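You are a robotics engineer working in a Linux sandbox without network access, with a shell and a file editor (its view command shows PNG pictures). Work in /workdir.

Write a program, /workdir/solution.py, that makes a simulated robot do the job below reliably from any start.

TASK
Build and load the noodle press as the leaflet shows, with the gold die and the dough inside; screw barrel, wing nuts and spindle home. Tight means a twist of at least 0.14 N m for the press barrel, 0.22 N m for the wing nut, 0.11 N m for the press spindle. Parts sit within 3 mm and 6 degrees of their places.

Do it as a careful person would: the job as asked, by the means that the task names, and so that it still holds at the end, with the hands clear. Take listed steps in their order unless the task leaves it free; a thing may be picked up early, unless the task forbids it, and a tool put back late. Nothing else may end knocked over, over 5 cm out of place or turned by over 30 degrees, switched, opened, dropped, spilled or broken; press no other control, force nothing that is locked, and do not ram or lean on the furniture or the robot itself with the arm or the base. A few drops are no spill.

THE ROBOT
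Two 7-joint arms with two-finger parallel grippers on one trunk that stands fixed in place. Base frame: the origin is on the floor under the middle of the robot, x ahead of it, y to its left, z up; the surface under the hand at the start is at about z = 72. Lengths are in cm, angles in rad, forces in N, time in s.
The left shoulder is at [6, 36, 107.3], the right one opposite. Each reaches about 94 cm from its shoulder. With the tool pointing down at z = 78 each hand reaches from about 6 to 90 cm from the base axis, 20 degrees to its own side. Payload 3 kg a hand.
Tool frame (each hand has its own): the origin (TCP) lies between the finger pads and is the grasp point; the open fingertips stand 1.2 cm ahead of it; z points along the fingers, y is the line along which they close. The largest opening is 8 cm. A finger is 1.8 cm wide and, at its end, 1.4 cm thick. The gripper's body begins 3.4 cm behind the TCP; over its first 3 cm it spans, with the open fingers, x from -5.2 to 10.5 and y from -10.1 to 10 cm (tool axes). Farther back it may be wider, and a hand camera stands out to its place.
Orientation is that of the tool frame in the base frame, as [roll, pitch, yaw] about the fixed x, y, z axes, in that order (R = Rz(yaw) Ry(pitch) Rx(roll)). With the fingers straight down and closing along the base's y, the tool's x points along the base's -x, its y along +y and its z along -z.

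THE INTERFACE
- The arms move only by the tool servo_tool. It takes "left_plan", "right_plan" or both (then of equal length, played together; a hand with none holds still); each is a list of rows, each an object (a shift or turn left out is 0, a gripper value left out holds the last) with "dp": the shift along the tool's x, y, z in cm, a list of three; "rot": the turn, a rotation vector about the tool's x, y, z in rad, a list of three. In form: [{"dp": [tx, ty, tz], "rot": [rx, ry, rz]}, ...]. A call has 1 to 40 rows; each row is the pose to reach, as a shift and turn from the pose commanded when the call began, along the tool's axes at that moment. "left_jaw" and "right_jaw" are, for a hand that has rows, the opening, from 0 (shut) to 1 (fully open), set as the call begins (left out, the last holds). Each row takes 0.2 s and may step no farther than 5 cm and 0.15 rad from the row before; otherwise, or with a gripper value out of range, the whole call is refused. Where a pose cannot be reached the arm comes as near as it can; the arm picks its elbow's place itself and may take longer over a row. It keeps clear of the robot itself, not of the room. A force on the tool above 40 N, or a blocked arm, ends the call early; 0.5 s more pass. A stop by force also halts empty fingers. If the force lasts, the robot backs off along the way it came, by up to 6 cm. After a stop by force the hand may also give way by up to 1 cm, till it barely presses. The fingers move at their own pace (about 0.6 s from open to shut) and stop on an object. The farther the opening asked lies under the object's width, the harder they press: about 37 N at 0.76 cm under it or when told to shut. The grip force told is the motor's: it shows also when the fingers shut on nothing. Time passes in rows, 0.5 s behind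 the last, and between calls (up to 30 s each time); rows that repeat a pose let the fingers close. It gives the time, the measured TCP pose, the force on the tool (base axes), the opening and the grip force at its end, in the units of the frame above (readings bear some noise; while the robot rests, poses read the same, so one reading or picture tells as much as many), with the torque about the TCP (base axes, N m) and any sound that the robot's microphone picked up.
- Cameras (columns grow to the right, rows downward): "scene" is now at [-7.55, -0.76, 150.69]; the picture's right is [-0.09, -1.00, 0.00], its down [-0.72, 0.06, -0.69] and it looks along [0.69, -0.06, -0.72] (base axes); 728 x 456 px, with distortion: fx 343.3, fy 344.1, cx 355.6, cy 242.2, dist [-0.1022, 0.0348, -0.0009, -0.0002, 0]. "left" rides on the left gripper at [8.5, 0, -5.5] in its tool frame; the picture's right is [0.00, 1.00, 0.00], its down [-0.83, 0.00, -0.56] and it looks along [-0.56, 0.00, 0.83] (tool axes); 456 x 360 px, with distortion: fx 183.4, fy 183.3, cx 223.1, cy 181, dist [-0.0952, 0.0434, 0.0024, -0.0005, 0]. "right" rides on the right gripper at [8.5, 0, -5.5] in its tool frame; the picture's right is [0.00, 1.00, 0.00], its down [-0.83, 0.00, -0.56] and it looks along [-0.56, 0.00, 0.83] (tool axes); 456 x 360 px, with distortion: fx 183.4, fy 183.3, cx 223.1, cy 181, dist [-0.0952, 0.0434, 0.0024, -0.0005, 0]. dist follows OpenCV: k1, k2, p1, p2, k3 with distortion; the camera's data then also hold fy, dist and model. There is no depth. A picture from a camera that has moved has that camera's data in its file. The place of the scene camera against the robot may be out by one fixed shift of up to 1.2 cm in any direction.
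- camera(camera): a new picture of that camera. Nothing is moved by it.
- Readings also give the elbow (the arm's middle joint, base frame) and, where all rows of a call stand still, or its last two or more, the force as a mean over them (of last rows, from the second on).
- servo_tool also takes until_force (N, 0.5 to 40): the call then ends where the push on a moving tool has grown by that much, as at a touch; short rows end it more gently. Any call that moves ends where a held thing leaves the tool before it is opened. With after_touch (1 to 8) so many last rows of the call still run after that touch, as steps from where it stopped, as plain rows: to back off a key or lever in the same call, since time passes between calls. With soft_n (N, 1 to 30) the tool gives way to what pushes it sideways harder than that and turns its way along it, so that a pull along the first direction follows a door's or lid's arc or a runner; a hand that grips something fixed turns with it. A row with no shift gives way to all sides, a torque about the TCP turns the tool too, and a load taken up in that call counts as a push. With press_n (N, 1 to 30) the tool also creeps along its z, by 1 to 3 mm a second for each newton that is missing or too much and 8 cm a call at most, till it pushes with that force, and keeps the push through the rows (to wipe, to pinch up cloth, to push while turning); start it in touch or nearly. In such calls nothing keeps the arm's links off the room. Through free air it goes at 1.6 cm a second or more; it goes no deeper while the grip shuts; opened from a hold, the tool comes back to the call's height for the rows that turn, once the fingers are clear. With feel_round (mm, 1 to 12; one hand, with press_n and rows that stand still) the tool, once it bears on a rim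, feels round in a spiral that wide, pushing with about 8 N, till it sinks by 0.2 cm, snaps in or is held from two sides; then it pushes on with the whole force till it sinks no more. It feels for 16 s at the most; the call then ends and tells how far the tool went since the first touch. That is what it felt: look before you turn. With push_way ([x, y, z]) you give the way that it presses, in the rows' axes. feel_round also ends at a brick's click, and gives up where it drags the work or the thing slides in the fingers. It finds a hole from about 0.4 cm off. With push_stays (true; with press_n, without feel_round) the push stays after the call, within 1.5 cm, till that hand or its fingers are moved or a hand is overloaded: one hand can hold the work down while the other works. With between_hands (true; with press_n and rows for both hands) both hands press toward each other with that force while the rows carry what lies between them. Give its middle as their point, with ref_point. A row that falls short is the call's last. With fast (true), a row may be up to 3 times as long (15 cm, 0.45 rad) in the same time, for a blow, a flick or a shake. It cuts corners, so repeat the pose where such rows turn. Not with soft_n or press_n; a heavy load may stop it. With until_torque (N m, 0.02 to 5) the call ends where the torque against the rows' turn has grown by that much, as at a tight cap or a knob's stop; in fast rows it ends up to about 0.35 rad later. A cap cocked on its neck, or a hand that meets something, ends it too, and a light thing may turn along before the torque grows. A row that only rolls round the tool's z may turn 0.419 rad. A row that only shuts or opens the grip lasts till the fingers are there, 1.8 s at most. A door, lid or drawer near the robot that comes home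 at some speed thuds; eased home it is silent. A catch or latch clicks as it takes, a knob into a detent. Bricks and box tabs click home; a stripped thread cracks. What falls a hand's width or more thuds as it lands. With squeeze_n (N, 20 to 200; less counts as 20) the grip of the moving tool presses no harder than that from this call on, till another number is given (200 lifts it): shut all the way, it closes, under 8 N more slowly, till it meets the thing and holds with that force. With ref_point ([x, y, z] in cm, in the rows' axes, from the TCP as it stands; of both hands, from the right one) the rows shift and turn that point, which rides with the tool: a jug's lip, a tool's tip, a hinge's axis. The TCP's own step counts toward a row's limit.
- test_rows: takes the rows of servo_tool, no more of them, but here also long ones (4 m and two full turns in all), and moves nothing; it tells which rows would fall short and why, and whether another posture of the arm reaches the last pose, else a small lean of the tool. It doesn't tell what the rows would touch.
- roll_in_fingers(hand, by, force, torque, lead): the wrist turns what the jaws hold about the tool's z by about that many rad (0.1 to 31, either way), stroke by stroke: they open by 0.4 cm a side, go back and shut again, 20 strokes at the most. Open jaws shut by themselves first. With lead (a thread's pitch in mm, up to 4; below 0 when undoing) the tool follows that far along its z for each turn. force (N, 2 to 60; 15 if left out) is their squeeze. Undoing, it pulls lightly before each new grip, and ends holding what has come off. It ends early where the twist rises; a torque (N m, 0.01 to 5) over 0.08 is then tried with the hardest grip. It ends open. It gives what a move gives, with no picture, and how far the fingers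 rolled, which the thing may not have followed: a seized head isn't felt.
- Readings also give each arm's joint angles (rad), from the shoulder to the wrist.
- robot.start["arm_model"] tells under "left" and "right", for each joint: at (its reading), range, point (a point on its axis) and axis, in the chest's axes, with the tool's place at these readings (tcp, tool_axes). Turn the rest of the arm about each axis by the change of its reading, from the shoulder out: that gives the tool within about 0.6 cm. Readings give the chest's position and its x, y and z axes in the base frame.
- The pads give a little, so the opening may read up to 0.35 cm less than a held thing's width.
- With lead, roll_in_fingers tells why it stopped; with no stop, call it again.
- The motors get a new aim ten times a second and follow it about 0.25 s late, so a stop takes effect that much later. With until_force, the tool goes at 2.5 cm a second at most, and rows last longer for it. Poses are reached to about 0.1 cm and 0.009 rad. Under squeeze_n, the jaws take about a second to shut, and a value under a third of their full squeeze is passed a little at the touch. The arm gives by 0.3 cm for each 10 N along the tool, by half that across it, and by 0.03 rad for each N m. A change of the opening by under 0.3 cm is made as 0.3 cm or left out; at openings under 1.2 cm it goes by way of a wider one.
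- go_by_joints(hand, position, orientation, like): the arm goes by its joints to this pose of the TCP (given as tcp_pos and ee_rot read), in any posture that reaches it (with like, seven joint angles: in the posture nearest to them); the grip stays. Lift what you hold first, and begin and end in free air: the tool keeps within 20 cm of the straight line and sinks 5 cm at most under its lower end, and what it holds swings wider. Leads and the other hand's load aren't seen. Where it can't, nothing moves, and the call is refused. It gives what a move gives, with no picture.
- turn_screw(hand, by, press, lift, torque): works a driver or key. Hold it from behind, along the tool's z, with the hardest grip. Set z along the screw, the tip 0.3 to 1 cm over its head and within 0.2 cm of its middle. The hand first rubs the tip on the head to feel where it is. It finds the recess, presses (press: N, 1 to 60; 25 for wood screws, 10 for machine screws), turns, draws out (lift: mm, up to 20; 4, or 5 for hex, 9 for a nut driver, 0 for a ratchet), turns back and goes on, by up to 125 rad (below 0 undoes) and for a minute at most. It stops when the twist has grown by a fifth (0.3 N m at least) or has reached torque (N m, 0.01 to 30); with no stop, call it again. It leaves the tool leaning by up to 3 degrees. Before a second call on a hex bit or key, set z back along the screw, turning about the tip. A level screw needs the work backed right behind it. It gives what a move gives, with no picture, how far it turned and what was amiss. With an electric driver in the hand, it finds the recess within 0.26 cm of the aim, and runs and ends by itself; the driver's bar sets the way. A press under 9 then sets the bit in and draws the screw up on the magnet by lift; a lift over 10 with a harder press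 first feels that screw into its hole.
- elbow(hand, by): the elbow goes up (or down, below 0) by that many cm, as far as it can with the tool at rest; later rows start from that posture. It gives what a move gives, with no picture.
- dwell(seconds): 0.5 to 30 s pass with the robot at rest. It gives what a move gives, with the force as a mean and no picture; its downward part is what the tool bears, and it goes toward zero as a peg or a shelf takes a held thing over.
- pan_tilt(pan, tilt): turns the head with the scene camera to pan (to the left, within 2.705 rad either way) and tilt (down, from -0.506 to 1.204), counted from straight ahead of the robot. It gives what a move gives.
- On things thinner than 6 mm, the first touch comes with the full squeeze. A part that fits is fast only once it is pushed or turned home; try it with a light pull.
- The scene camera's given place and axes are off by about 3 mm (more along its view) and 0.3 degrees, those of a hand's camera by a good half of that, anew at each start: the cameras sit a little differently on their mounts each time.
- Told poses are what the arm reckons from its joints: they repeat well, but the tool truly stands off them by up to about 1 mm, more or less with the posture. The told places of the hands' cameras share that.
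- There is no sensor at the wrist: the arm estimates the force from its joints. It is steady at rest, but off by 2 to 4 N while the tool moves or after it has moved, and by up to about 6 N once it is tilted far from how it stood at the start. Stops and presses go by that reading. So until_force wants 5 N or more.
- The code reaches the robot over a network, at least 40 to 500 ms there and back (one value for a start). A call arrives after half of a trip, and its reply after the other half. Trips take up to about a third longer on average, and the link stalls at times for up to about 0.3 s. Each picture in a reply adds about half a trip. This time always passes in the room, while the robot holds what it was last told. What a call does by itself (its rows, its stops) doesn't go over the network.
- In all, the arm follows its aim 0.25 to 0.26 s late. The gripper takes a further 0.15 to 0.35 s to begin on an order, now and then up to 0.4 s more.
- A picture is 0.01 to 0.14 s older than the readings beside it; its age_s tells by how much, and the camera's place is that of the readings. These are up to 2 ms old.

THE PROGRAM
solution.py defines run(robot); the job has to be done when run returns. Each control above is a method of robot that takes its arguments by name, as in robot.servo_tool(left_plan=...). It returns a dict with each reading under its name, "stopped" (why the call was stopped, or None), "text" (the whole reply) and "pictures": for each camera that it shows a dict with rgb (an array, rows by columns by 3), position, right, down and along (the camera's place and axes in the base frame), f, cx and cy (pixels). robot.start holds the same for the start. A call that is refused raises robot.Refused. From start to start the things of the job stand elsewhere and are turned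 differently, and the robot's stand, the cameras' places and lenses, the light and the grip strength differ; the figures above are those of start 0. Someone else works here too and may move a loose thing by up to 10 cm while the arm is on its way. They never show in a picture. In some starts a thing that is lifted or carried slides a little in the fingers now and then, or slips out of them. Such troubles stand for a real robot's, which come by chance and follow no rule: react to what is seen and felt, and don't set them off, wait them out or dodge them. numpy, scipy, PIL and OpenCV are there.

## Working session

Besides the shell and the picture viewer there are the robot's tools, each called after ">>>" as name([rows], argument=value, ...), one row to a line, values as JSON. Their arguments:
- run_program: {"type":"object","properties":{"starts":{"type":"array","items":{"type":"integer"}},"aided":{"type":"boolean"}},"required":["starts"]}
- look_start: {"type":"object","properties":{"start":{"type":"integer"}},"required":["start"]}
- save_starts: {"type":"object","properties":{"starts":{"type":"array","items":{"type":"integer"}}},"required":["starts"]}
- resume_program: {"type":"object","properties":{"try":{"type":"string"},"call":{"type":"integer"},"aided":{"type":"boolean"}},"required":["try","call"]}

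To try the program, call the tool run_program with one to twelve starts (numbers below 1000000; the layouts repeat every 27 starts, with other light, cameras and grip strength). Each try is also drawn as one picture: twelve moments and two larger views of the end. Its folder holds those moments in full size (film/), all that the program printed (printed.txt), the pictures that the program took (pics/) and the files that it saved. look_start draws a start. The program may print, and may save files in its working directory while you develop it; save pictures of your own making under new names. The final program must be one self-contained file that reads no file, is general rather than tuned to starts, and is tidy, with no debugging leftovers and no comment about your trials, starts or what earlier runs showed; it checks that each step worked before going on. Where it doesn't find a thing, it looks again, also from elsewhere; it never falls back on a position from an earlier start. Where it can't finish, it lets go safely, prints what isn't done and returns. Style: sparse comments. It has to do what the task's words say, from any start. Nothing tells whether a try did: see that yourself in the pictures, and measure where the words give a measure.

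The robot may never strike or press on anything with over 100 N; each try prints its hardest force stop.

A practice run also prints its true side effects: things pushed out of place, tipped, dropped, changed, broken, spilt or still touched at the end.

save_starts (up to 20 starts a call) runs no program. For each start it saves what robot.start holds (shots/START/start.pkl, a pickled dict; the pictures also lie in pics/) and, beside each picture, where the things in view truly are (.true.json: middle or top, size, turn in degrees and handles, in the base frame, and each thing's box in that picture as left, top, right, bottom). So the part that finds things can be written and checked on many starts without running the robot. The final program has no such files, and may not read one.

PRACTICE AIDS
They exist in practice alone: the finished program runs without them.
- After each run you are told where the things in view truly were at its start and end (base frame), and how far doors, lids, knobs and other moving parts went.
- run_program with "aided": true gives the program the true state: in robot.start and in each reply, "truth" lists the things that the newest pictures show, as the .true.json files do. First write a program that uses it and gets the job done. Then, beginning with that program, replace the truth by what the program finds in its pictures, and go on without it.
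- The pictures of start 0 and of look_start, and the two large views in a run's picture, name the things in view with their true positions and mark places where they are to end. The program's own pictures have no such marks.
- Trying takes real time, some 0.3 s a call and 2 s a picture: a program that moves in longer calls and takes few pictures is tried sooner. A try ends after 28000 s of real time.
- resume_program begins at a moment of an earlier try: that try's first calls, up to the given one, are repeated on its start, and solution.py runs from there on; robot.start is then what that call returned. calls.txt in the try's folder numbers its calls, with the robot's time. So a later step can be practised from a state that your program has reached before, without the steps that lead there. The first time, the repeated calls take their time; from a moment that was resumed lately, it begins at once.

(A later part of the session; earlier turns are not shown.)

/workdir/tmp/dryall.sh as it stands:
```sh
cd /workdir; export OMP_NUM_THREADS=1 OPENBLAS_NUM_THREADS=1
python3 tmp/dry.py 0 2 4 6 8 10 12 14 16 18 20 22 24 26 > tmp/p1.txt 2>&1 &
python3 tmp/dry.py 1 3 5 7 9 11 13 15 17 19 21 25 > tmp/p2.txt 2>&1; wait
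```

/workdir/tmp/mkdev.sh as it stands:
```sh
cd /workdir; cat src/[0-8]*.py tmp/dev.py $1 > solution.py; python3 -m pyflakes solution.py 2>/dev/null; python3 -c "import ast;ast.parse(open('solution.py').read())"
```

```bash
cd /workdir; bash tmp/mkdev.sh; bash tmp/dryall.sh; cat tmp/p1.txt tmp/p2.txt | sort -n | cut -c1-420
```

```text
0 y0 2 off [-1.3 -2. ] -6deg 739s cpu 9s die(87,12):l9>(66,21) SHIFT[-2. -2.] cup(61,2):r1 bridge(82,24):l0 die(66,21):l1 barrel(66,-31):r1>(66,-26) barrel(66,-26):r2 [2.3] dough(86,-14):r4>(75,-21) dough(75,-21):r0 piston(75,-12):r3>(72,-15) piston(72,-15):r2 yoke(73,24):l0 nut(65,14):r15>(64,15) nut(64,15):l0 [5.2] nut(56,16):l20>(66,6) nut(67,6):r0 [5.2] spindle(88,-30):r10>(74,-24) spindle(74,-24):r4>(82,-24) spi
1 y0 -3 off [-1.  -2.9] 8deg 782s cpu 13s SHIFT[-2. -3.] nut(89,6):l24>(63,2) reach-1.3 cup(59,-30):r1 bridge(82,18):l7>(63,-20) bridge(63,-20):r0 die(67,6):r1 barrel(87,-36):r3>(75,-25) barrel(75,-25):r2 [2.3] dough(56,-14):r0 piston(59,-8):r2 yoke(64,18):l2>(68,9) yoke(68,9):r0 nut(68,-8):r7>(62,-10) nut(62,-10):l14>(61,-10) nut(62,-10):r0 [5.3] nut(63,1):l14>(64,0) nut(64,-0):r0 [5.2] spindle(72,-33):r1>(71,-30) s
2 y0 -3 off [-2.2  1.8] -15deg 702s cpu 17s SHIFT[-4.  2.] nut(87,-9):r20>(62,-23) cup(85,-35):r4 bridge(64,15):r4 die(64,14):r1 barrel(74,-32):r2 [2.3] dough(57,-30):r1>(62,-31) dough(62,-31):r0 piston(57,-16):r1>(61,-16) piston(60,-16):r2 yoke(80,18):l0 nut(63,-1):r4>(63,-0) nut(63,-0):l15>(63,-0) nut(63,-0):l0 [5.2] nut(62,-23):r16>(61,-24) nut(62,-23):r0 [5.3] spindle(91,-16):r15>(82,-29) spindle(82,-29):r0 [5.2]
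3 y0 -3 off [0. 0.] 0deg 692s cpu 6s cup(68,-26):r1 bridge(82,18):l0 die(65,16):r7 barrel(56,-27):r1>(63,-28) barrel(63,-28):r2 [2.2] dough(85,-39):r4 piston(61,-36):r1>(62,-31) piston(62,-31):r2 yoke(67,14):r8>(62,6) yoke(63,9):r0 nut(62,-4):r7>(62,3) nut(62,3):r15>(61,3) nut(62,3):l0 [5.3] nut(68,-11):r12>(64,-22) nut(63,-22):r16>(63,-22) nut(63,-22):r0 [5.3] spindle(61,-12):r4>(82,-29) spindle(82,-29):r0 [5.2] !!T
4 y0 -8 off [-1.4  1. ] 5deg 797s cpu 28s SHIFT[-0. -4.] barrel(89,-12):r13>(66,-20) SHIFT[-2.  5.] nut(87,-4):r24>(62,-31) cup(71,-41):r1>(67,-36) cup(67,-36):r1 barrel(66,-20):r3>(79,-25) bridge(82,14):l15>(66,-20) bridge(66,-20):r0 die(62,0):r2 barrel(79,-25):r2 [2.2] dough(73,-32):r0 piston(57,-26):r1>(61,-24) piston(60,-24):r2 yoke(66,5):r0 nut(60,-16):r6>(62,-23) nut(62,-22):r15>(61,-23) nut(62,-23):r0 [5.2] nu
5 y0 -8 off [-0.9 -3.9] 9deg 767s cpu 12s SHIFT[-2. -4.] cup(89,-13):r14>(75,-33) cup(75,-33):r1 bridge(82,14):l15>(64,-17) bridge(64,-17):r0 die(87,14):l7>(66,-18) die(66,-18):r1 barrel(60,-1):r2 [2.3] dough(61,-11):r0 piston(69,-24):r2 yoke(63,10):r4>(67,-30) yoke(67,-30):r0 nut(67,-0):l11>(63,6) nut(63,7):r15>(63,7) nut(63,7):r0 [5.3] nut(76,15):l6>(64,11) nut(64,11):r14>(65,11) nut(66,11):r0 [5.2] spindle(85,-45)
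6 y0 -3 off [0. 0.] 0deg 670s cpu 6s cup(67,-18):r1 bridge(82,18):l0 die(69,12):r4 barrel(76,-18):r2 [2.2] dough(65,-39):r0 piston(75,-30):r2 yoke(64,16):l4>(62,-7) yoke(62,-7):r0 nut(64,6):r4>(62,6) nut(62,6):r17>(61,6) nut(62,6):l0 [5.3] nut(59,-36):r19>(62,-33) nut(62,-32):r0 [5.3] spindle(86,-24):r9>(74,-27) spindle(75,-29):r4>(82,-29) spindle(82,-29):r0 [5.2] !!The press is built and loaded.
7 y0 -8 off [-0.9 -3.9] 9deg 727s cpu 13s SHIFT[-2. -4.] nut(90,-9):r27>(63,-25) cup(64,-41):r1>(64,-36) cup(64,-36):r1 bridge(82,14):l14>(64,-15) bridge(64,-15):r0 die(63,-4):r1 barrel(85,-24):r6 [2.3] dough(58,-31):r0 piston(57,-20):r1>(60,-20) piston(60,-20):r2 yoke(65,4):r0 nut(56,8):l19>(63,2) nut(64,2):r0 [5.3] nut(63,-25):r24>(61,-26) nut(62,-25):r0 [5.2] spindle(76,-37):r1>(63,-36) spindle(63,-36):r5>(82,-34)
8 y0 2 off [-1.3 -2. ] -6deg 687s cpu 14s nut(70,1):r15>(62,1) SHIFT[-2. -2.] cup(70,-26):r1 bridge(82,24):l0 die(73,22):l1 barrel(61,-25):r2 [2.3] dough(85,-36):r3 piston(62,-12):r2 DRAG ('left', array([90.7, 21.7, 74.3]), array([ 0.6,  0.1, -0.8]), array([ 0.8, -0.3,  0.5]), array([84.6, 23.8, 74.3])) yoke(87,16):l9>(66,14) yoke(66,14):l0 nut(62,2):l0 [5.2] nut(75,-16):r24>(65,-4) nut(66,-4):r0 [5.2] spindle(85,-15
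9 y0 -3 off [0. 0.] 0deg 672s cpu 5s cup(60,-10):r1 bridge(83,17):l8 die(69,12):r4 barrel(89,-34):r5>(76,-22) barrel(76,-22):r2 [2.2] dough(58,-31):r0 piston(68,-14):r2 yoke(65,16):r2 nut(71,18):l5>(62,16) nut(62,16):l17>(65,4) nut(66,4):l0 [5.3] nut(72,-31):r2>(68,-32) nut(68,-32):r14>(68,-32) nut(68,-32):r0 [5.3] spindle(80,-38):r1>(74,-29) spindle(74,-29):r4>(82,-29) spindle(82,-29):r0 [5.2] !!The press is built a
10 y0 -3 off [0. 0.] 0deg 708s cpu 7s cup(61,-29):r1 bridge(82,18):l0 die(68,-0):r3 barrel(90,-33):r5>(76,-20) barrel(76,-20):r2 [2.2] dough(61,-10):r0 piston(69,-34):r2 yoke(69,17):l3>(62,-7) yoke(62,-7):r0 nut(64,6):r8>(61,10) nut(60,10):l16>(65,4) nut(66,4):l0 [5.3] nut(59,-36):r10>(62,-32) nut(62,-32):r14>(67,-22) nut(67,-22):r0 [5.3] spindle(76,-30):r7>(73,-29) spindle(74,-29):r4>(82,-29) spindle(82,-29):r0 [5.2
11 y0 -3 off [-2.1 -2.7] 16deg 731s cpu 12s SHIFT[-4. -3.] die(87,4):l12>(66,-10) barrel(89,-15):r10>(64,-17) cup(71,-30):r1 bridge(82,18):l0 die(66,-10):r1 barrel(64,-17):r2 [2.2] dough(58,-23):r0 piston(76,-21):r2 yoke(73,18):l2 nut(69,11):r19>(62,14) nut(62,14):r0 [5.3] nut(82,-20):r13>(62,-19) nut(62,-19):l14>(61,-19) nut(62,-19):r0 [5.2] spindle(69,-23):r1>(62,-23) spindle(62,-23):r5>(82,-29) spindle(82,-29):r0 
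12 y0 -13 off [0. 0.] 0deg 681s cpu 7s cup(57,-14):r1>(64,-12) cup(64,-12):r1 bridge(82,8):l17>(64,-21) bridge(66,-23):r0 die(63,-1):r1 barrel(75,-53):r2 [2.3] dough(60,-28):r0 piston(79,-29):r2 yoke(69,8):r8 nut(68,-15):r12>(63,-28) nut(62,-27):r16>(61,-28) nut(62,-27):r0 [5.2] nut(59,-6):l15>(60,-6) nut(60,-6):r0 [5.2] spindle(85,-50):r4>(76,-42) spindle(76,-42):r4>(82,-39) spindle(82,-39):r0 [5.3] !!The press is b
13 y0 -3 off [0. 0.] 0deg 717s cpu 8s cup(73,-34):r1 bridge(80,17):l18>(65,-0) bridge(64,-0):r0 die(89,15):l11>(62,-12) die(62,-12):r1 barrel(63,-40):r2 [2.2] dough(81,-34):r0 piston(66,-15):r2 yoke(66,18):l1>(63,9) yoke(63,9):r0 nut(64,-5):l16>(60,-5) nut(61,-6):l0 [5.3] nut(76,-24):r5>(75,-28) nut(75,-28):r15>(74,-28) nut(75,-28):r0 [5.3] spindle(62,-27):r0>(64,-27) spindle(64,-28):r4>(82,-29) spindle(82,-29):r0 [5
14 y0 -3 off [0. 0.] 0deg 697s cpu 8s cup(58,-36):r2>(63,-29) cup(63,-29):r1 bridge(82,18):l0 die(63,7):r1 barrel(71,-25):r2 [2.2] dough(74,-32):r0 piston(63,-21):r2 yoke(73,18):l1>(63,9) yoke(63,9):r0 nut(67,-0):l9>(62,4) nut(62,4):r15>(61,4) nut(62,4):l0 [5.3] nut(56,-11):l19>(59,-12) nut(60,-12):r0 [5.3] spindle(91,-36):r16>(67,-30) spindle(66,-32):r4>(82,-29) spindle(82,-29):r0 [5.2] !!The press is built and load
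15 y0 -3 off [-2.2  1.8] -15deg 724s cpu 14s SHIFT[-4.  2.] spindle(88,-9):r13>(73,-26) cup(69,-37):r1>(67,-31) cup(67,-31):r1 bridge(82,18):l0 yoke(66,12):l7>(63,-14) die(64,14):r1 barrel(84,-22):r5 [2.3] dough(72,-20):r0 piston(84,-42):r3 yoke(63,-16):r0 nut(65,6):r4>(62,6) nut(62,6):l16>(60,6) nut(60,6):l0 [5.2] nut(78,-32):r6>(62,-31) nut(62,-31):r13>(61,-31) nut(62,-31):r0 [5.3] spindle(75,-25):r4>(82,-29) spind
16 y0 -8 off [-0. -2.] 0deg 710s cpu 8s SHIFT[-0. -2.] cup(65,-38):r1 bridge(82,14):l9>(63,-4) bridge(63,-4):r0 die(64,9):r1 barrel(80,-39):r2 [2.2] dough(68,-16):r0 piston(75,-33):r2 yoke(73,14):l1>(62,5) yoke(62,5):r0 nut(69,7):r16>(62,9) nut(62,9):r0 [5.2] nut(69,-23):r4>(69,-24) nut(70,-24):r17>(66,-8) nut(67,-8):r0 [5.3] spindle(89,-43):r8>(67,-34) spindle(67,-34):r4>(82,-34) spindle(82,-34):r0 [5.3] !!The press
17 y0 -8 off [-0. -2.] 0deg 694s cpu 6s SHIFT[-0. -2.] cup(64,-31):r1 bridge(82,14):l13>(66,-1) bridge(66,-1):r0 die(66,3):r1 barrel(69,-40):r2 [2.2] dough(61,-16):r0 piston(76,-27):r2 yoke(64,11):r2 nut(68,-9):l15>(64,-18) nut(64,-18):r0 [5.2] nut(77,-32):r5>(74,-33) nut(74,-33):r15>(73,-33) nut(74,-33):r0 [5.3] spindle(86,-29):r9>(70,-32) spindle(70,-34):r4>(82,-34) spindle(82,-34):r0 [5.3] !!The press is built and
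18 y0 -3 off [0. 0.] 0deg 691s cpu 8s cup(68,-30):r1 bridge(82,18):l0 die(64,1):r1 barrel(86,-21):r2>(75,-23) barrel(75,-23):r2 [2.2] dough(66,-23):r0 piston(87,-36):r3>(75,-26) piston(75,-26):r2 yoke(73,18):l1>(62,10) yoke(62,10):r0 nut(68,9):r15>(62,11) nut(62,12):l0 [5.3] nut(56,-22):r14>(62,-22) nut(62,-22):l14>(61,-22) nut(62,-22):r0 [5.3] spindle(76,-34):r4>(82,-29) spindle(82,-29):r0 [5.2] !!The press is built
19 y0 -3 off [-1.1  0.9] -7deg 692s cpu 18s SHIFT[-2.  1.] nut(87,-12):r20>(69,-33) cup(82,-24):r1 bridge(82,18):l0 die(67,-1):r5 barrel(80,-39):r2 [2.3] dough(70,-43):r0 piston(65,-8):r2 yoke(73,18):l0 nut(90,12):l25>(78,19) nut(79,19):l17>(64,1) nut(64,1):l0 [5.2] nut(68,-32):r15>(73,-22) nut(73,-22):r0 [5.2] spindle(63,-17):r1>(64,-17) spindle(64,-17):r4>(82,-29) spindle(82,-29):r0 [5.3] !!The press is built and l
20 y0 -3 off [0. 0.] 0deg 726s cpu 10s cup(82,-37):r1>(74,-31) cup(74,-31):r1 bridge(82,18):l0 yoke(63,14):r7>(74,-27) die(64,14):r1 barrel(56,-6):r1>(63,-3) barrel(63,-3):r2 [2.2] dough(64,-10):r0 piston(89,-23):r7>(68,-16) piston(68,-16):r2 yoke(76,-25):r1 nut(76,12):l20>(70,18) nut(70,19):r16>(66,17) nut(67,17):l0 [5.3] nut(70,-22):r19>(66,-7) nut(67,-7):r0 [5.3] spindle(62,-32):r1>(64,-32) spindle(64,-32):r4>(82,
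21 y0 -3 off [-0.8 -3.9] 10deg 813s cpu 36s cup(79,-18):r1>(75,-26) SHIFT[-2. -7.] spindle(87,-7):r12>(64,-0) SHIFT[0. 3.] cup(75,-26):r1 bridge(82,18):l19>(63,-26) bridge(63,-26):r0 die(66,13):r3 barrel(66,-7):r2 [2.3] dough(67,-14):r0 piston(89,-33):r6>(75,-29) piston(75,-29):r2 yoke(73,18):l8>(66,13) yoke(66,13):r0 nut(64,8):l8>(63,13) nut(63,13):r16>(63,13) nut(63,13):r0 [5.2] nut(63,-15):r5>(62,-20) nut(62,-20):
22 y0 2 off [-1.3 -2. ] -6deg 700s cpu 7s SHIFT[-2. -2.] nut(69,8):r14>(61,11) cup(79,-32):r1>(72,-26) cup(72,-26):r1 bridge(82,24):l0 die(63,16):r1 barrel(70,-18):r2 [2.3] dough(59,-12):r0 piston(61,-28):r2 yoke(64,23):l2 nut(60,11):l16>(65,5) nut(66,5):l0 [5.2] nut(66,-8):r10>(65,-17) nut(64,-17):r16>(65,-4) nut(66,-4):r0 [5.2] spindle(88,-26):r5>(75,-23) spindle(75,-23):r4>(82,-24) spindle(82,-24):r0 [5.3] !!The p
24 y0 -8 off [-1.1 -1.9] 8deg 738s cpu 15s SHIFT[-2. -2.] nut(86,-8):r22>(64,3) cup(65,-39):r1 bridge(82,14):l19>(64,-12) bridge(64,-12):r1 die(70,11):l3>(64,-2) die(64,-2):r1 barrel(73,-26):r2 [2.3] dough(61,-8):r0 piston(71,-40):r2 yoke(63,11):r0 nut(64,4):r4>(62,4) nut(62,4):r15>(61,4) nut(62,4):r0 [5.3] nut(62,-16):l15>(63,-17) nut(63,-17):r0 [5.3] spindle(82,-43):r4>(66,-36) spindle(64,-37):r4>(82,-34) spindle(8
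25 y0 -3 off [0. 0.] 0deg 713s cpu 7s cup(62,-28):r1 bridge(82,18):l0 die(65,16):r6 barrel(72,-28):r2 [2.2] dough(72,-39):r13>(73,-32) dough(74,-32):r0 piston(88,-36):r3>(75,-31) piston(75,-31):r2 yoke(63,19):l8>(62,-5) yoke(63,-7):r0 nut(64,6):r4>(62,6) nut(62,6):r16>(61,6) nut(62,6):l0 [5.3] nut(73,-16):r15>(66,-7) nut(67,-7):r0 [5.3] spindle(82,-16):r1>(77,-20) spindle(77,-17):r4>(82,-29) spindle(82,-29):r0 [5.2] 
26 y0 -8 off [-0. -4.] 0deg 761s cpu 11s SHIFT[-0. -4.] dough(88,-11):r8>(67,-12) cup(58,-40):r1 bridge(82,14):l11>(62,-24) bridge(62,-24):r0 die(66,8):r1 barrel(87,-39):r3>(74,-36) barrel(74,-36):r2 [2.3] dough(67,-12):r0 piston(57,-2):r1>(61,-2) piston(60,-2):r2 yoke(73,14):l2>(63,-11) yoke(63,-11):r0 nut(68,0):l28>(66,1) nut(67,1):r0 [5.3] nut(59,4):l15>(63,1) nut(63,1):r0 [5.2] spindle(76,-48):r1>(68,-37) spindle
```

>>> run_program(starts=[8,4,10,16,17,33,11,2,19,21,1,25], aided=true)

```text
start 8: the program ran to its end; ended at 2003 s after 730 calls; force stops 3, the hardest at 40 N; side effects: none; picture: runs/039_start8/film.png
truly, at the start (base frame, cm): press bridge middle [82.0, 23.5, 74.6], turned -90.0 degrees; round-hole die middle [73.2, 21.8, 73.1], turned 156.0 degrees; noodle cup middle [70.0, -26.5, 74.4], turned 54.0 degrees; noodle dough roll middle [85.0, -35.5, 73.6], turned -170.0 degrees; piston middle [62.4, -12.1, 74.1], turned -114.0 degrees; press yoke middle [89.7, 13.7, 72.9], turned 84.0 degrees; press barrel middle [61.0, -24.6, 75.5], turned -76.0 degrees; wing nut middle [69.6, 1.1, 73.4], turned -90.0 degrees; wing nut middle [74.6, -15.8, 73.4], turned -3.0 degrees; press spindle middle [85.4, -14.9, 74.5], turned -117.0 degrees; ribbon die middle [64.0, 27.0, 73.1], turned -90.0 degrees; press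 stand middle [77.5, 2.0, 81.7], turned -90.0 degrees; noodle press kit board middle [73.0, 2.0, 73.7], turned -90.0 degrees
truly, at the end (base frame, cm): press bridge middle [74.6, -2.5, 80.0], turned 81.0 degrees; noodle cup middle [74.6, -2.5, 75.4], turned -93.0 degrees; piston middle [74.6, -2.4, 85.9], turned -114.0 degrees; press yoke middle [84.6, -4.0, 73.2], turned 63.0 degrees; press barrel middle [74.6, -2.5, 83.1], turned 90.0 degrees; wing nut middle [66.7, -13.1, 73.4], turned -109.0 degrees; wing nut middle [73.8, -16.2, 73.4], turned 2.0 degrees; press spindle middle [85.6, -16.2, 74.0], turned -147.0 degrees; ribbon die middle [60.2, 25.9, 73.1], turned -86.0 degrees; table drawer twelve middle [21.7, -70.3, 67.1], slid to 0.0 (shut 0.0, open 27.0)
truly, parts that move: table drawer twelve slides from 0 (shut) to 270 (open) mm: 0 at the start, 0 to 0 on the way, 0 at the end; pasta roller crank turns from 0 (shut) to 360 (open) degrees: -0 at the start, -0 to -0 on the way, -0 at the end
barrel: the barrel slipped in the fingers
yoke: the yoke could not be taken the right way
yoke: the yoke could not be taken the right way
yoke: the yoke could not be taken the right way
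yoke: the yoke slipped in the fingers
yoke: the yoke is not in its place
yoke: there is no way to take the yoke
yoke: there is no way to take the yoke
Not done: yoke, nut, nut, spindle
end at 2002 s

start 4: the program ran to its end; ended at 1019 s after 501 calls; force stops 0; side effects: none; picture: runs/039_start4/film.png
truly, at the start (base frame, cm): press bridge middle [82.0, 13.5, 74.6], turned -90.0 degrees; round-hole die middle [62.4, 0.1, 73.1], turned 101.0 degrees; noodle cup middle [70.8, -41.3, 74.2], turned -74.0 degrees; noodle dough roll middle [73.1, -31.5, 74.2], turned 106.0 degrees; piston middle [56.9, -26.1, 73.8], turned 178.0 degrees; press yoke middle [65.8, 5.4, 73.2], turned -87.0 degrees; press barrel middle [89.0, -11.6, 75.4], turned 101.0 degrees; wing nut middle [87.3, -4.2, 73.4], turned 174.0 degrees; wing nut middle [59.9, -16.1, 73.4], turned -155.0 degrees; press spindle middle [61.8, -8.7, 74.5], turned -58.0 degrees; ribbon die middle [64.0, 17.0, 73.1], turned -90.0 degrees; noodle press kit board middle [73.0, -8.0, 73.7], turned -90.0 degrees; press stand middle [77.5, -8.0, 81.7], turned -90.0 degrees
truly, at the end (base frame, cm): press bridge middle [75.5, -7.1, 80.0], turned -84.0 degrees; noodle cup middle [75.6, -7.0, 75.4], turned -49.0 degrees; piston middle [75.5, -7.2, 85.9], turned 163.0 degrees; press yoke middle [75.5, -7.1, 88.8], turned -84.0 degrees; press barrel middle [75.5, -7.1, 83.1], turned 167.0 degrees; wing nut middle [76.3, -14.1, 90.4], turned 170.0 degrees; wing nut middle [74.8, -0.2, 90.4], turned -178.0 degrees; press spindle middle [75.5, -7.1, 90.6], turned 0.0 degrees; pasta roller crank middle [26.9, -84.9, 88.2], turned to -0.0 degrees (shut 0.0, open 360.0)
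truly, parts that move: pasta roller crank turns from 0 (shut) to 360 (open) degrees: -0 at the start, -0 to -0 on the way, -0 at the end
preparation: the fingers did not get down beside the nut
preparation: the fingers did not get down beside the nut
The press is built and loaded.
end at 1018 s

start 10: the program ran to its end; ended at 1259 s after 502 calls; force stops 0; side effects: none; picture: runs/039_start10/film.png
truly, at the start (base frame, cm): press bridge middle [82.0, 18.5, 74.6], turned -90.0 degrees; round-hole die middle [67.9, -0.1, 73.1], turned -175.0 degrees; noodle cup middle [60.8, -28.8, 74.4], turned -52.0 degrees; noodle dough roll middle [60.6, -10.0, 74.2], turned 176.0 degrees; piston middle [68.8, -34.5, 74.1], turned 101.0 degrees; press yoke middle [69.1, 16.6, 74.3], turned -35.0 degrees; press barrel middle [89.9, -32.8, 75.2], turned 19.0 degrees; wing nut middle [64.4, 5.7, 73.4], turned 82.0 degrees; wing nut middle [59.1, -36.3, 72.7], turned -34.0 degrees; press spindle middle [76.5, -30.0, 74.5], turned 163.0 degrees; ribbon die middle [64.0, 22.0, 73.1], turned -90.0 degrees; noodle press kit board middle [73.0, -3.0, 73.7], turned -90.0 degrees; press stand middle [77.5, -3.0, 81.7], turned -90.0 degrees
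truly, at the end (base frame, cm): press bridge middle [77.6, -3.3, 80.0], turned 84.0 degrees; noodle cup middle [77.5, -3.3, 75.4], turned 143.0 degrees; piston middle [77.6, -3.3, 85.9], turned 138.0 degrees; press yoke middle [77.5, -3.4, 88.8], turned -95.0 degrees; press barrel middle [77.6, -3.3, 83.1], turned -128.0 degrees; wing nut middle [78.2, 3.7, 90.4], turned 54.0 degrees; wing nut middle [76.9, -10.3, 90.4], turned -172.0 degrees; press spindle middle [77.5, -3.4, 90.6], turned 62.0 degrees; pasta roller crank middle [26.9, -79.9, 88.2], turned to -0.0 degrees (shut 0.0, open 360.0)
truly, parts that move: pasta roller crank turns from 0 (shut) to 360 (open) degrees: -0 at the start, -0 to -0 on the way, -0 at the end
preparation: there is no way to take the nut
preparation: there is no way to take the nut
preparation: there is no way to take the nut
preparation: there is no way to take the nut
preparation: there is no way to take the nut
preparation: there is no way to take the nut
preparation: there is no way to take the nut
barrel: the fingers did not close on the barrel as planned
nut: there is no way to take the nut
nut: there is no way to take the nut
nut: there is no way to take the nut
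The press is built and loaded.
end at 1259 s

start 16: the program ran to its end; ended at 809 s after 398 calls; force stops 0; side effects: none; picture: runs/039_start16/film.png
truly, at the start (base frame, cm): press bridge middle [82.0, 13.5, 74.6], turned -90.0 degrees; round-hole die middle [64.0, 9.0, 73.1], turned -90.0 degrees; noodle cup middle [64.8, -37.9, 74.4], turned -3.0 degrees; noodle dough roll middle [67.9, -16.2, 74.2], turned 104.0 degrees; piston middle [74.8, -32.7, 74.1], turned -163.0 degrees; press yoke middle [73.0, 13.5, 74.4], turned -90.0 degrees; press barrel middle [80.1, -39.4, 75.5], turned -177.0 degrees; wing nut middle [69.3, 7.1, 73.4], turned -88.0 degrees; wing nut middle [69.3, -23.4, 73.4], turned 53.0 degrees; press spindle middle [88.8, -43.4, 73.9], turned 33.0 degrees; ribbon die middle [64.0, 17.0, 73.1], turned -90.0 degrees; press stand middle [77.5, -8.0, 81.7], turned -90.0 degrees; noodle press kit board middle [73.0, -8.0, 73.7], turned -90.0 degrees
truly, at the end (base frame, cm): press bridge middle [77.8, -8.5, 80.0], turned 83.0 degrees; noodle cup middle [77.7, -8.5, 75.4], turned -158.0 degrees; piston middle [77.7, -8.5, 85.9], turned -141.0 degrees; press yoke middle [77.8, -8.6, 88.8], turned -97.0 degrees; press barrel middle [77.8, -8.5, 83.1], turned 30.0 degrees; wing nut middle [72.8, 8.7, 73.6], turned 178.0 degrees; wing nut middle [69.2, -22.4, 73.4], turned 52.0 degrees; press spindle middle [88.8, -43.4, 73.9], turned 33.0 degrees; pasta roller crank middle [26.9, -84.9, 88.2], turned to -0.0 degrees (shut 0.0, open 360.0)
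truly, parts that move: pasta roller crank turns from 0 (shut) to 360 (open) degrees: -0 at the start, -0 to -0 on the way, -0 at the end
bridge: the bridge slipped in the fingers
barrel: the barrel slipped in the fingers
dough: the dough slipped out of the fingers
nut: the fingers did not close on the nut as planned
nut: there is no way to take the nut
nut: there is no way to take the nut
nut: there is no way to take the nut
nut: there is no way to take the nut
nut: there is no way to take the nut
nut: there is no way to take the nut
Not done: nut, nut, spindle
end at 808 s

start 17: the program ran to its end; ended at 1078 s after 519 calls; force stops 0; side effects: none; picture: runs/039_start17/film.png
truly, at the start (base frame, cm): press bridge middle [82.0, 13.5, 74.6], turned -90.0 degrees; round-hole die middle [66.4, 3.2, 73.1], turned 54.0 degrees; noodle cup middle [64.1, -31.0, 74.4], turned -99.0 degrees; noodle dough roll middle [60.8, -15.8, 74.2], turned 168.0 degrees; piston middle [75.7, -26.9, 74.1], turned 135.0 degrees; press yoke middle [64.2, 11.2, 73.2], turned 1.0 degrees; press barrel middle [69.4, -39.5, 75.5], turned 27.0 degrees; wing nut middle [67.8, -8.6, 73.4], turned -56.0 degrees; wing nut middle [76.6, -32.4, 73.4], turned 150.0 degrees; press spindle middle [85.9, -29.4, 74.5], turned 179.0 degrees; ribbon die middle [64.0, 17.0, 73.1], turned -90.0 degrees; noodle press kit board middle [73.0, -8.0, 73.7], turned -90.0 degrees; press stand middle [77.5, -8.0, 81.7], turned -90.0 degrees
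truly, at the end (base frame, cm): press bridge middle [77.0, -9.5, 80.0], turned -99.0 degrees; noodle cup middle [77.0, -9.5, 75.4], turned 138.0 degrees; piston middle [77.0, -9.5, 85.9], turned 144.0 degrees; press yoke middle [77.0, -9.5, 88.8], turned 81.0 degrees; press barrel middle [77.0, -9.5, 83.1], turned -122.0 degrees; wing nut middle [78.1, -2.6, 90.4], turned -174.0 degrees; wing nut middle [75.9, -16.4, 90.4], turned -175.0 degrees; press spindle middle [77.0, -9.5, 90.6], turned 50.0 degrees
cup: the cup slipped in the fingers
bridge: the bridge slipped in the fingers
dough: the dough is not in the fingers as it was taken
spindle: the spindle slipped in the fingers
The press is built and loaded.
end at 1078 s

start 33: the program ran to its end; ended at 896 s after 419 calls; force stops 0; side effects: none; picture: runs/039_start33/film.png
truly, at the start (base frame, cm): press bridge middle [82.0, 18.5, 74.6], turned -90.0 degrees; round-hole die middle [68.6, 11.6, 73.1], turned -84.0 degrees; noodle cup middle [66.7, -18.4, 74.4], turned 114.0 degrees; noodle dough roll middle [64.6, -38.9, 73.6], turned -96.0 degrees; piston middle [74.7, -29.7, 74.1], turned -58.0 degrees; press yoke middle [64.2, 15.6, 73.8], turned -180.0 degrees; press barrel middle [75.5, -18.2, 75.5], turned -142.0 degrees; wing nut middle [64.0, 5.9, 73.4], turned 12.0 degrees; wing nut middle [59.2, -36.3, 72.8], turned -173.0 degrees; press spindle middle [85.5, -24.4, 74.5], turned -155.0 degrees; ribbon die middle [64.0, 22.0, 73.1], turned -90.0 degrees; press stand middle [77.5, -3.0, 81.7], turned -90.0 degrees; noodle press kit board middle [73.0, -3.0, 73.7], turned -90.0 degrees
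truly, at the end (base frame, cm): press bridge middle [77.4, -3.2, 80.0], turned 82.0 degrees; noodle cup middle [77.4, -3.0, 75.4], turned -74.0 degrees; piston middle [77.4, -3.2, 85.9], turned -30.0 degrees; press yoke middle [77.5, -3.1, 88.8], turned 82.0 degrees; press barrel middle [77.4, -3.2, 83.1], turned 54.0 degrees; wing nut middle [78.3, 3.8, 90.4], turned 42.0 degrees; wing nut middle [76.5, -10.1, 90.4], turned -177.0 degrees; press spindle middle [77.5, -3.1, 90.6], turned 14.0 degrees; pasta roller crank middle [26.9, -79.9, 88.2], turned to -0.0 degrees (shut 0.0, open 360.0)
truly, parts that move: pasta roller crank turns from 0 (shut) to 360 (open) degrees: -0 at the start, -0 to -0 on the way, -0 at the end
spindle: the spindle slipped in the fingers
The press is built and loaded.
end at 895 s

start 11: the program ran to its end; ended at 1109 s after 491 calls; force stops 0; side effects: none; picture: runs/039_start11/film.png
truly, at the start (base frame, cm): press bridge middle [82.0, 18.5, 74.6], turned -90.0 degrees; round-hole die middle [86.9, 3.6, 73.1], turned 170.0 degrees; noodle cup middle [70.6, -30.3, 74.4], turned 71.0 degrees; noodle dough roll middle [58.3, -23.2, 74.2], turned -2.0 degrees; piston middle [75.5, -20.8, 74.1], turned 13.0 degrees; press yoke middle [73.0, 18.5, 74.4], turned -90.0 degrees; press barrel middle [89.1, -14.6, 75.3], turned -90.0 degrees; wing nut middle [69.3, 11.4, 73.4], turned -89.0 degrees; wing nut middle [81.9, -19.7, 73.4], turned -173.0 degrees; press spindle middle [69.3, -22.7, 74.5], turned 87.0 degrees; ribbon die middle [64.0, 22.0, 73.1], turned -90.0 degrees; press stand middle [77.5, -3.0, 81.7], turned -90.0 degrees; noodle press kit board middle [73.0, -3.0, 73.7], turned -90.0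 degrees
truly, at the end (base frame, cm): press bridge middle [75.6, -5.4, 80.0], turned 101.0 degrees; noodle cup middle [75.5, -5.4, 75.4], turned -68.0 degrees; piston middle [75.6, -5.4, 85.9], turned 24.0 degrees; press yoke middle [75.7, -5.4, 88.8], turned -78.0 degrees; press barrel middle [75.6, -5.4, 83.1], turned 83.0 degrees; wing nut middle [74.2, 1.4, 90.4], turned -179.0 degrees; wing nut middle [77.0, -12.3, 90.4], turned 172.0 degrees; press spindle middle [75.7, -5.4, 90.6], turned 14.0 degrees; pasta roller crank middle [26.9, -79.9, 88.2], turned to -0.0 degrees (shut 0.0, open 360.0)
truly, parts that move: pasta roller crank turns from 0 (shut) to 360 (open) degrees: -0 at the start, -0 to -0 on the way, -0 at the end
The press is built and loaded.
end at 1109 s

start 2: the program ran to its end; ended at 965 s after 481 calls; force stops 0; side effects: none; picture: runs/039_start2/film.png
truly, at the start (base frame, cm): press bridge middle [64.5, 14.8, 74.4], turned -97.0 degrees; round-hole die middle [64.0, 14.0, 73.1], turned -90.0 degrees; noodle cup middle [85.4, -34.6, 74.4], turned 100.0 degrees; noodle dough roll middle [56.6, -29.9, 73.9], turned -96.0 degrees; piston middle [57.1, -16.5, 73.9], turned 149.0 degrees; press yoke middle [80.0, 17.7, 74.4], turned -92.0 degrees; press barrel middle [74.5, -31.8, 75.5], turned -108.0 degrees; wing nut middle [63.3, -1.1, 73.4], turned -176.0 degrees; wing nut middle [86.9, -9.3, 73.4], turned -165.0 degrees; press spindle middle [91.2, -16.2, 73.4], turned -34.0 degrees; ribbon die middle [64.0, 22.0, 73.1], turned -90.0 degrees; noodle press kit board middle [73.0, -3.0, 73.7], turned -90.0 degrees; press stand middle [77.5, -3.0, 81.7], turned -90.0 degrees
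truly, at the end (base frame, cm): press bridge middle [75.1, -2.0, 80.0], turned 69.0 degrees; noodle cup middle [75.0, -2.0, 75.4], turned -29.0 degrees; piston middle [75.1, -1.9, 85.9], turned 156.0 degrees; press yoke middle [75.0, -1.9, 88.8], turned -111.0 degrees; press barrel middle [75.1, -2.0, 83.1], turned 94.0 degrees; wing nut middle [77.5, 4.6, 90.4], turned 39.0 degrees; wing nut middle [72.6, -8.5, 90.4], turned 175.0 degrees; press spindle middle [75.0, -1.9, 90.6], turned -43.0 degrees; pasta roller crank middle [26.9, -79.9, 88.2], turned to -0.0 degrees (shut 0.0, open 360.0)
truly, parts that move: pasta roller crank turns from 0 (shut) to 360 (open) degrees: -0 at the start, -0 to -0 on the way, -0 at the end
The press is built and loaded.
end at 964 s

start 19: the program ran to its end; ended at 1947 s after 920 calls; force stops 0; side effects: none; picture: runs/039_start19/film.png
truly, at the start (base frame, cm): press bridge middle [82.0, 18.5, 74.6], turned -90.0 degrees; round-hole die middle [67.3, -1.2, 73.1], turned -81.0 degrees; noodle cup middle [81.8, -23.5, 74.4], turned -14.0 degrees; noodle dough roll middle [70.1, -42.7, 73.6], turned -16.0 degrees; piston middle [65.3, -7.7, 74.1], turned 26.0 degrees; press yoke middle [73.0, 18.5, 74.4], turned -90.0 degrees; press barrel middle [80.4, -38.8, 74.9], turned 100.0 degrees; wing nut middle [89.8, 12.4, 72.8], turned -149.0 degrees; wing nut middle [86.7, -11.6, 73.4], turned 91.0 degrees; press spindle middle [62.9, -16.8, 74.5], turned -74.0 degrees; ribbon die middle [64.0, 22.0, 73.1], turned -90.0 degrees; noodle press kit board middle [73.0, -3.0, 73.7], turned -90.0 degrees; press stand middle [77.5, -3.0, 81.7], turned -90.0 degrees
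truly, at the end (base frame, cm): press bridge middle [76.4, -2.9, 80.0], turned 76.0 degrees; noodle cup middle [76.4, -2.8, 75.4], turned -178.0 degrees; piston middle [76.4, -2.9, 85.9], turned -15.0 degrees; press yoke middle [76.3, -2.9, 88.8], turned -104.0 degrees; press barrel middle [76.4, -2.9, 83.1], turned -53.0 degrees; wing nut middle [78.1, 3.9, 90.4], turned 29.0 degrees; wing nut middle [88.1, -11.7, 73.0], turned 91.0 degrees; press spindle middle [63.0, -16.8, 74.5], turned -74.0 degrees; pasta roller crank middle [26.9, -79.9, 88.2], turned to -0.0 degrees (shut 0.0, open 360.0)
truly, parts that move: pasta roller crank turns from 0 (shut) to 360 (open) degrees: -0 at the start, -0 to -0 on the way, -0 at the end
preparation: the nut slipped in the fingers
preparation: there is no way to take the nut
preparation: there is no way to take the nut
yoke: the yoke slipped in the fingers
nut: the nut slipped in the fingers
nut: there is no way to take the nut
nut: there is no way to take the nut
nut: the fingers did not close on the nut as planned
nut: the nut was not found
nut: the nut was not found
nut: the nut was not found
nut: the nut was not found
nut: the nut was not found
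nut: the nut was not found
nut: the nut was not found
Not done: nut, spindle
end at 1946 s

start 21: the program ran to its end; ended at 1229 s after 543 calls; force stops 2, the hardest at 40 N; side effects: none; picture: runs/039_start21/film.png
truly, at the start (base frame, cm): press bridge middle [82.0, 18.5, 74.6], turned -90.0 degrees; round-hole die middle [66.5, 13.2, 73.1], turned 6.0 degrees; noodle cup middle [79.3, -18.4, 74.4], turned -55.0 degrees; noodle dough roll middle [67.2, -14.3, 74.2], turned 110.0 degrees; piston middle [89.3, -32.8, 73.8], turned -178.0 degrees; press yoke middle [73.0, 18.5, 74.4], turned -90.0 degrees; press barrel middle [65.5, -7.2, 75.5], turned -137.0 degrees; wing nut middle [64.3, 7.8, 73.4], turned -1.0 degrees; wing nut middle [62.6, -15.1, 73.4], turned 97.0 degrees; press spindle middle [87.2, -7.1, 74.5], turned -88.0 degrees; ribbon die middle [64.0, 22.0, 73.1], turned -90.0 degrees; noodle press kit board middle [73.0, -3.0, 73.7], turned -90.0 degrees; press stand middle [77.5, -3.0, 81.7], turned -90.0 degrees
truly, at the end (base frame, cm): press bridge middle [76.0, -6.3, 80.0], turned -88.0 degrees; noodle cup middle [76.0, -6.4, 75.4], turned 141.0 degrees; piston middle [76.1, -6.3, 85.9], turned 173.0 degrees; press yoke middle [76.0, -6.4, 88.8], turned 92.0 degrees; press barrel middle [76.0, -6.3, 83.1], turned 6.0 degrees; wing nut middle [75.8, 0.6, 90.4], turned 0.0 degrees; wing nut middle [76.3, -13.4, 90.4], turned -174.0 degrees; press spindle middle [76.0, -6.4, 90.6], turned 51.0 degrees; pasta roller crank middle [26.9, -79.9, 88.2], turned to -0.0 degrees (shut 0.0, open 360.0)
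truly, parts that move: pasta roller crank turns from 0 (shut) to 360 (open) degrees: -0 at the start, -0 to -0 on the way, -0 at the end
preparation: the fingers did not close on the spindle as planned
preparation: the arm was stopped: stopped in row 8 (right hand): the force on the tool passed its limit at 40 N (the readings are from after the stop); the commanded pose is now the measured one
The press is built and loaded.
end at 1229 s

start 1: the program ran to its end; ended at 1046 s after 538 calls; force stops 0; side effects: none; picture: runs/039_start1/film.png
truly, at the start (base frame, cm): press bridge middle [82.0, 18.5, 74.6], turned -90.0 degrees; round-hole die middle [66.6, 6.4, 73.1], turned 66.0 degrees; noodle cup middle [59.2, -29.9, 74.4], turned 147.0 degrees; noodle dough roll middle [56.1, -14.4, 73.6], turned -68.0 degrees; piston middle [58.8, -8.0, 74.1], turned -18.0 degrees; press yoke middle [64.4, 17.5, 73.8], turned -130.0 degrees; press barrel middle [86.7, -35.8, 75.3], turned 136.0 degrees; wing nut middle [88.9, 6.3, 72.8], turned -2.0 degrees; wing nut middle [68.1, -7.5, 73.4], turned -172.0 degrees; press spindle middle [72.4, -33.4, 74.5], turned 154.0 degrees; ribbon die middle [63.2, 22.8, 73.1], turned -92.0 degrees; press stand middle [77.5, -3.0, 81.7], turned -90.0 degrees; noodle press kit board middle [73.0, -3.0, 73.7], turned -90.0 degrees
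truly, at the end (base frame, cm): press bridge middle [77.1, -6.2, 80.0], turned 94.0 degrees; noodle cup middle [77.0, -6.1, 75.4], turned 8.0 degrees; piston middle [77.1, -6.2, 85.9], turned -22.0 degrees; press yoke middle [77.1, -6.2, 88.8], turned 95.0 degrees; press barrel middle [77.1, -6.2, 83.1], turned -163.0 degrees; wing nut middle [76.5, 0.8, 90.4], turned -178.0 degrees; wing nut middle [77.7, -13.2, 90.4], turned -177.0 degrees; press spindle middle [77.1, -6.2, 90.6], turned 56.0 degrees; pasta roller crank middle [26.9, -79.9, 88.2], turned to -0.0 degrees (shut 0.0, open 360.0); ribbon die middle [63.2, 22.8, 73.1], turned -92.0 degrees
truly, parts that move: pasta roller crank turns from 0 (shut) to 360 (open) degrees: -0 at the start, -0 to -0 on the way, -0 at the end
dough: the dough slipped out of the fingers
dough: the dough slipped out of the fingers
dough: the dough slipped out of the fingers
The press is built and loaded.
end at 1046 s

start 25: the program ran to its end; ended at 1287 s after 669 calls; force stops 0; side effects: none; picture: runs/039_start25/film.png
truly, at the start (base frame, cm): press bridge middle [82.0, 18.5, 74.6], turned -90.0 degrees; round-hole die middle [65.4, 16.2, 73.1], turned -104.0 degrees; noodle cup middle [61.6, -28.2, 74.4], turned -173.0 degrees; noodle dough roll middle [71.8, -38.6, 73.4], turned 175.0 degrees; piston middle [87.7, -36.2, 73.8], turned 138.0 degrees; press yoke middle [63.2, 19.2, 73.7], turned 179.0 degrees; press barrel middle [72.1, -27.6, 75.5], turned 40.0 degrees; wing nut middle [63.5, 6.3, 73.4], turned 11.0 degrees; wing nut middle [72.9, -15.8, 73.4], turned -24.0 degrees; press spindle middle [81.7, -16.4, 74.5], turned -6.0 degrees; ribbon die middle [64.1, 22.5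, 73.1], turned -89.0 degrees; press stand middle [77.5, -3.0, 81.7], turned -90.0 degrees; noodle press kit board middle [73.0, -3.0, 73.7], turned -90.0 degrees
truly, at the end (base frame, cm): press bridge middle [77.4, -3.0, 80.0], turned 82.0 degrees; noodle cup middle [77.3, -3.0, 75.4], turned 5.0 degrees; piston middle [77.4, -3.0, 85.9], turned 164.0 degrees; press yoke middle [77.4, -3.1, 88.8], turned -98.0 degrees; press barrel middle [77.4, -3.0, 83.1], turned 125.0 degrees; wing nut middle [78.3, 4.0, 90.4], turned -139.0 degrees; wing nut middle [75.1, -11.0, 74.8], turned -62.0 degrees; press spindle middle [82.1, -16.4, 74.5], turned -12.0 degrees; pasta roller crank middle [26.9, -79.9, 88.2], turned to -0.0 degrees (shut 0.0, open 360.0)
truly, parts that move: pasta roller crank turns from 0 (shut) to 360 (open) degrees: -0 at the start, -0 to -0 on the way, -0 at the end
nut: the nut slipped in the fingers
nut: the nut slipped in the fingers
nut: there is no way to take the nut
nut: there is no way to take the nut
nut: the nut was not found
nut: the nut was not found
nut: the nut was not found
nut: the nut was not found
Not done: nut, spindle
end at 1286 s
```

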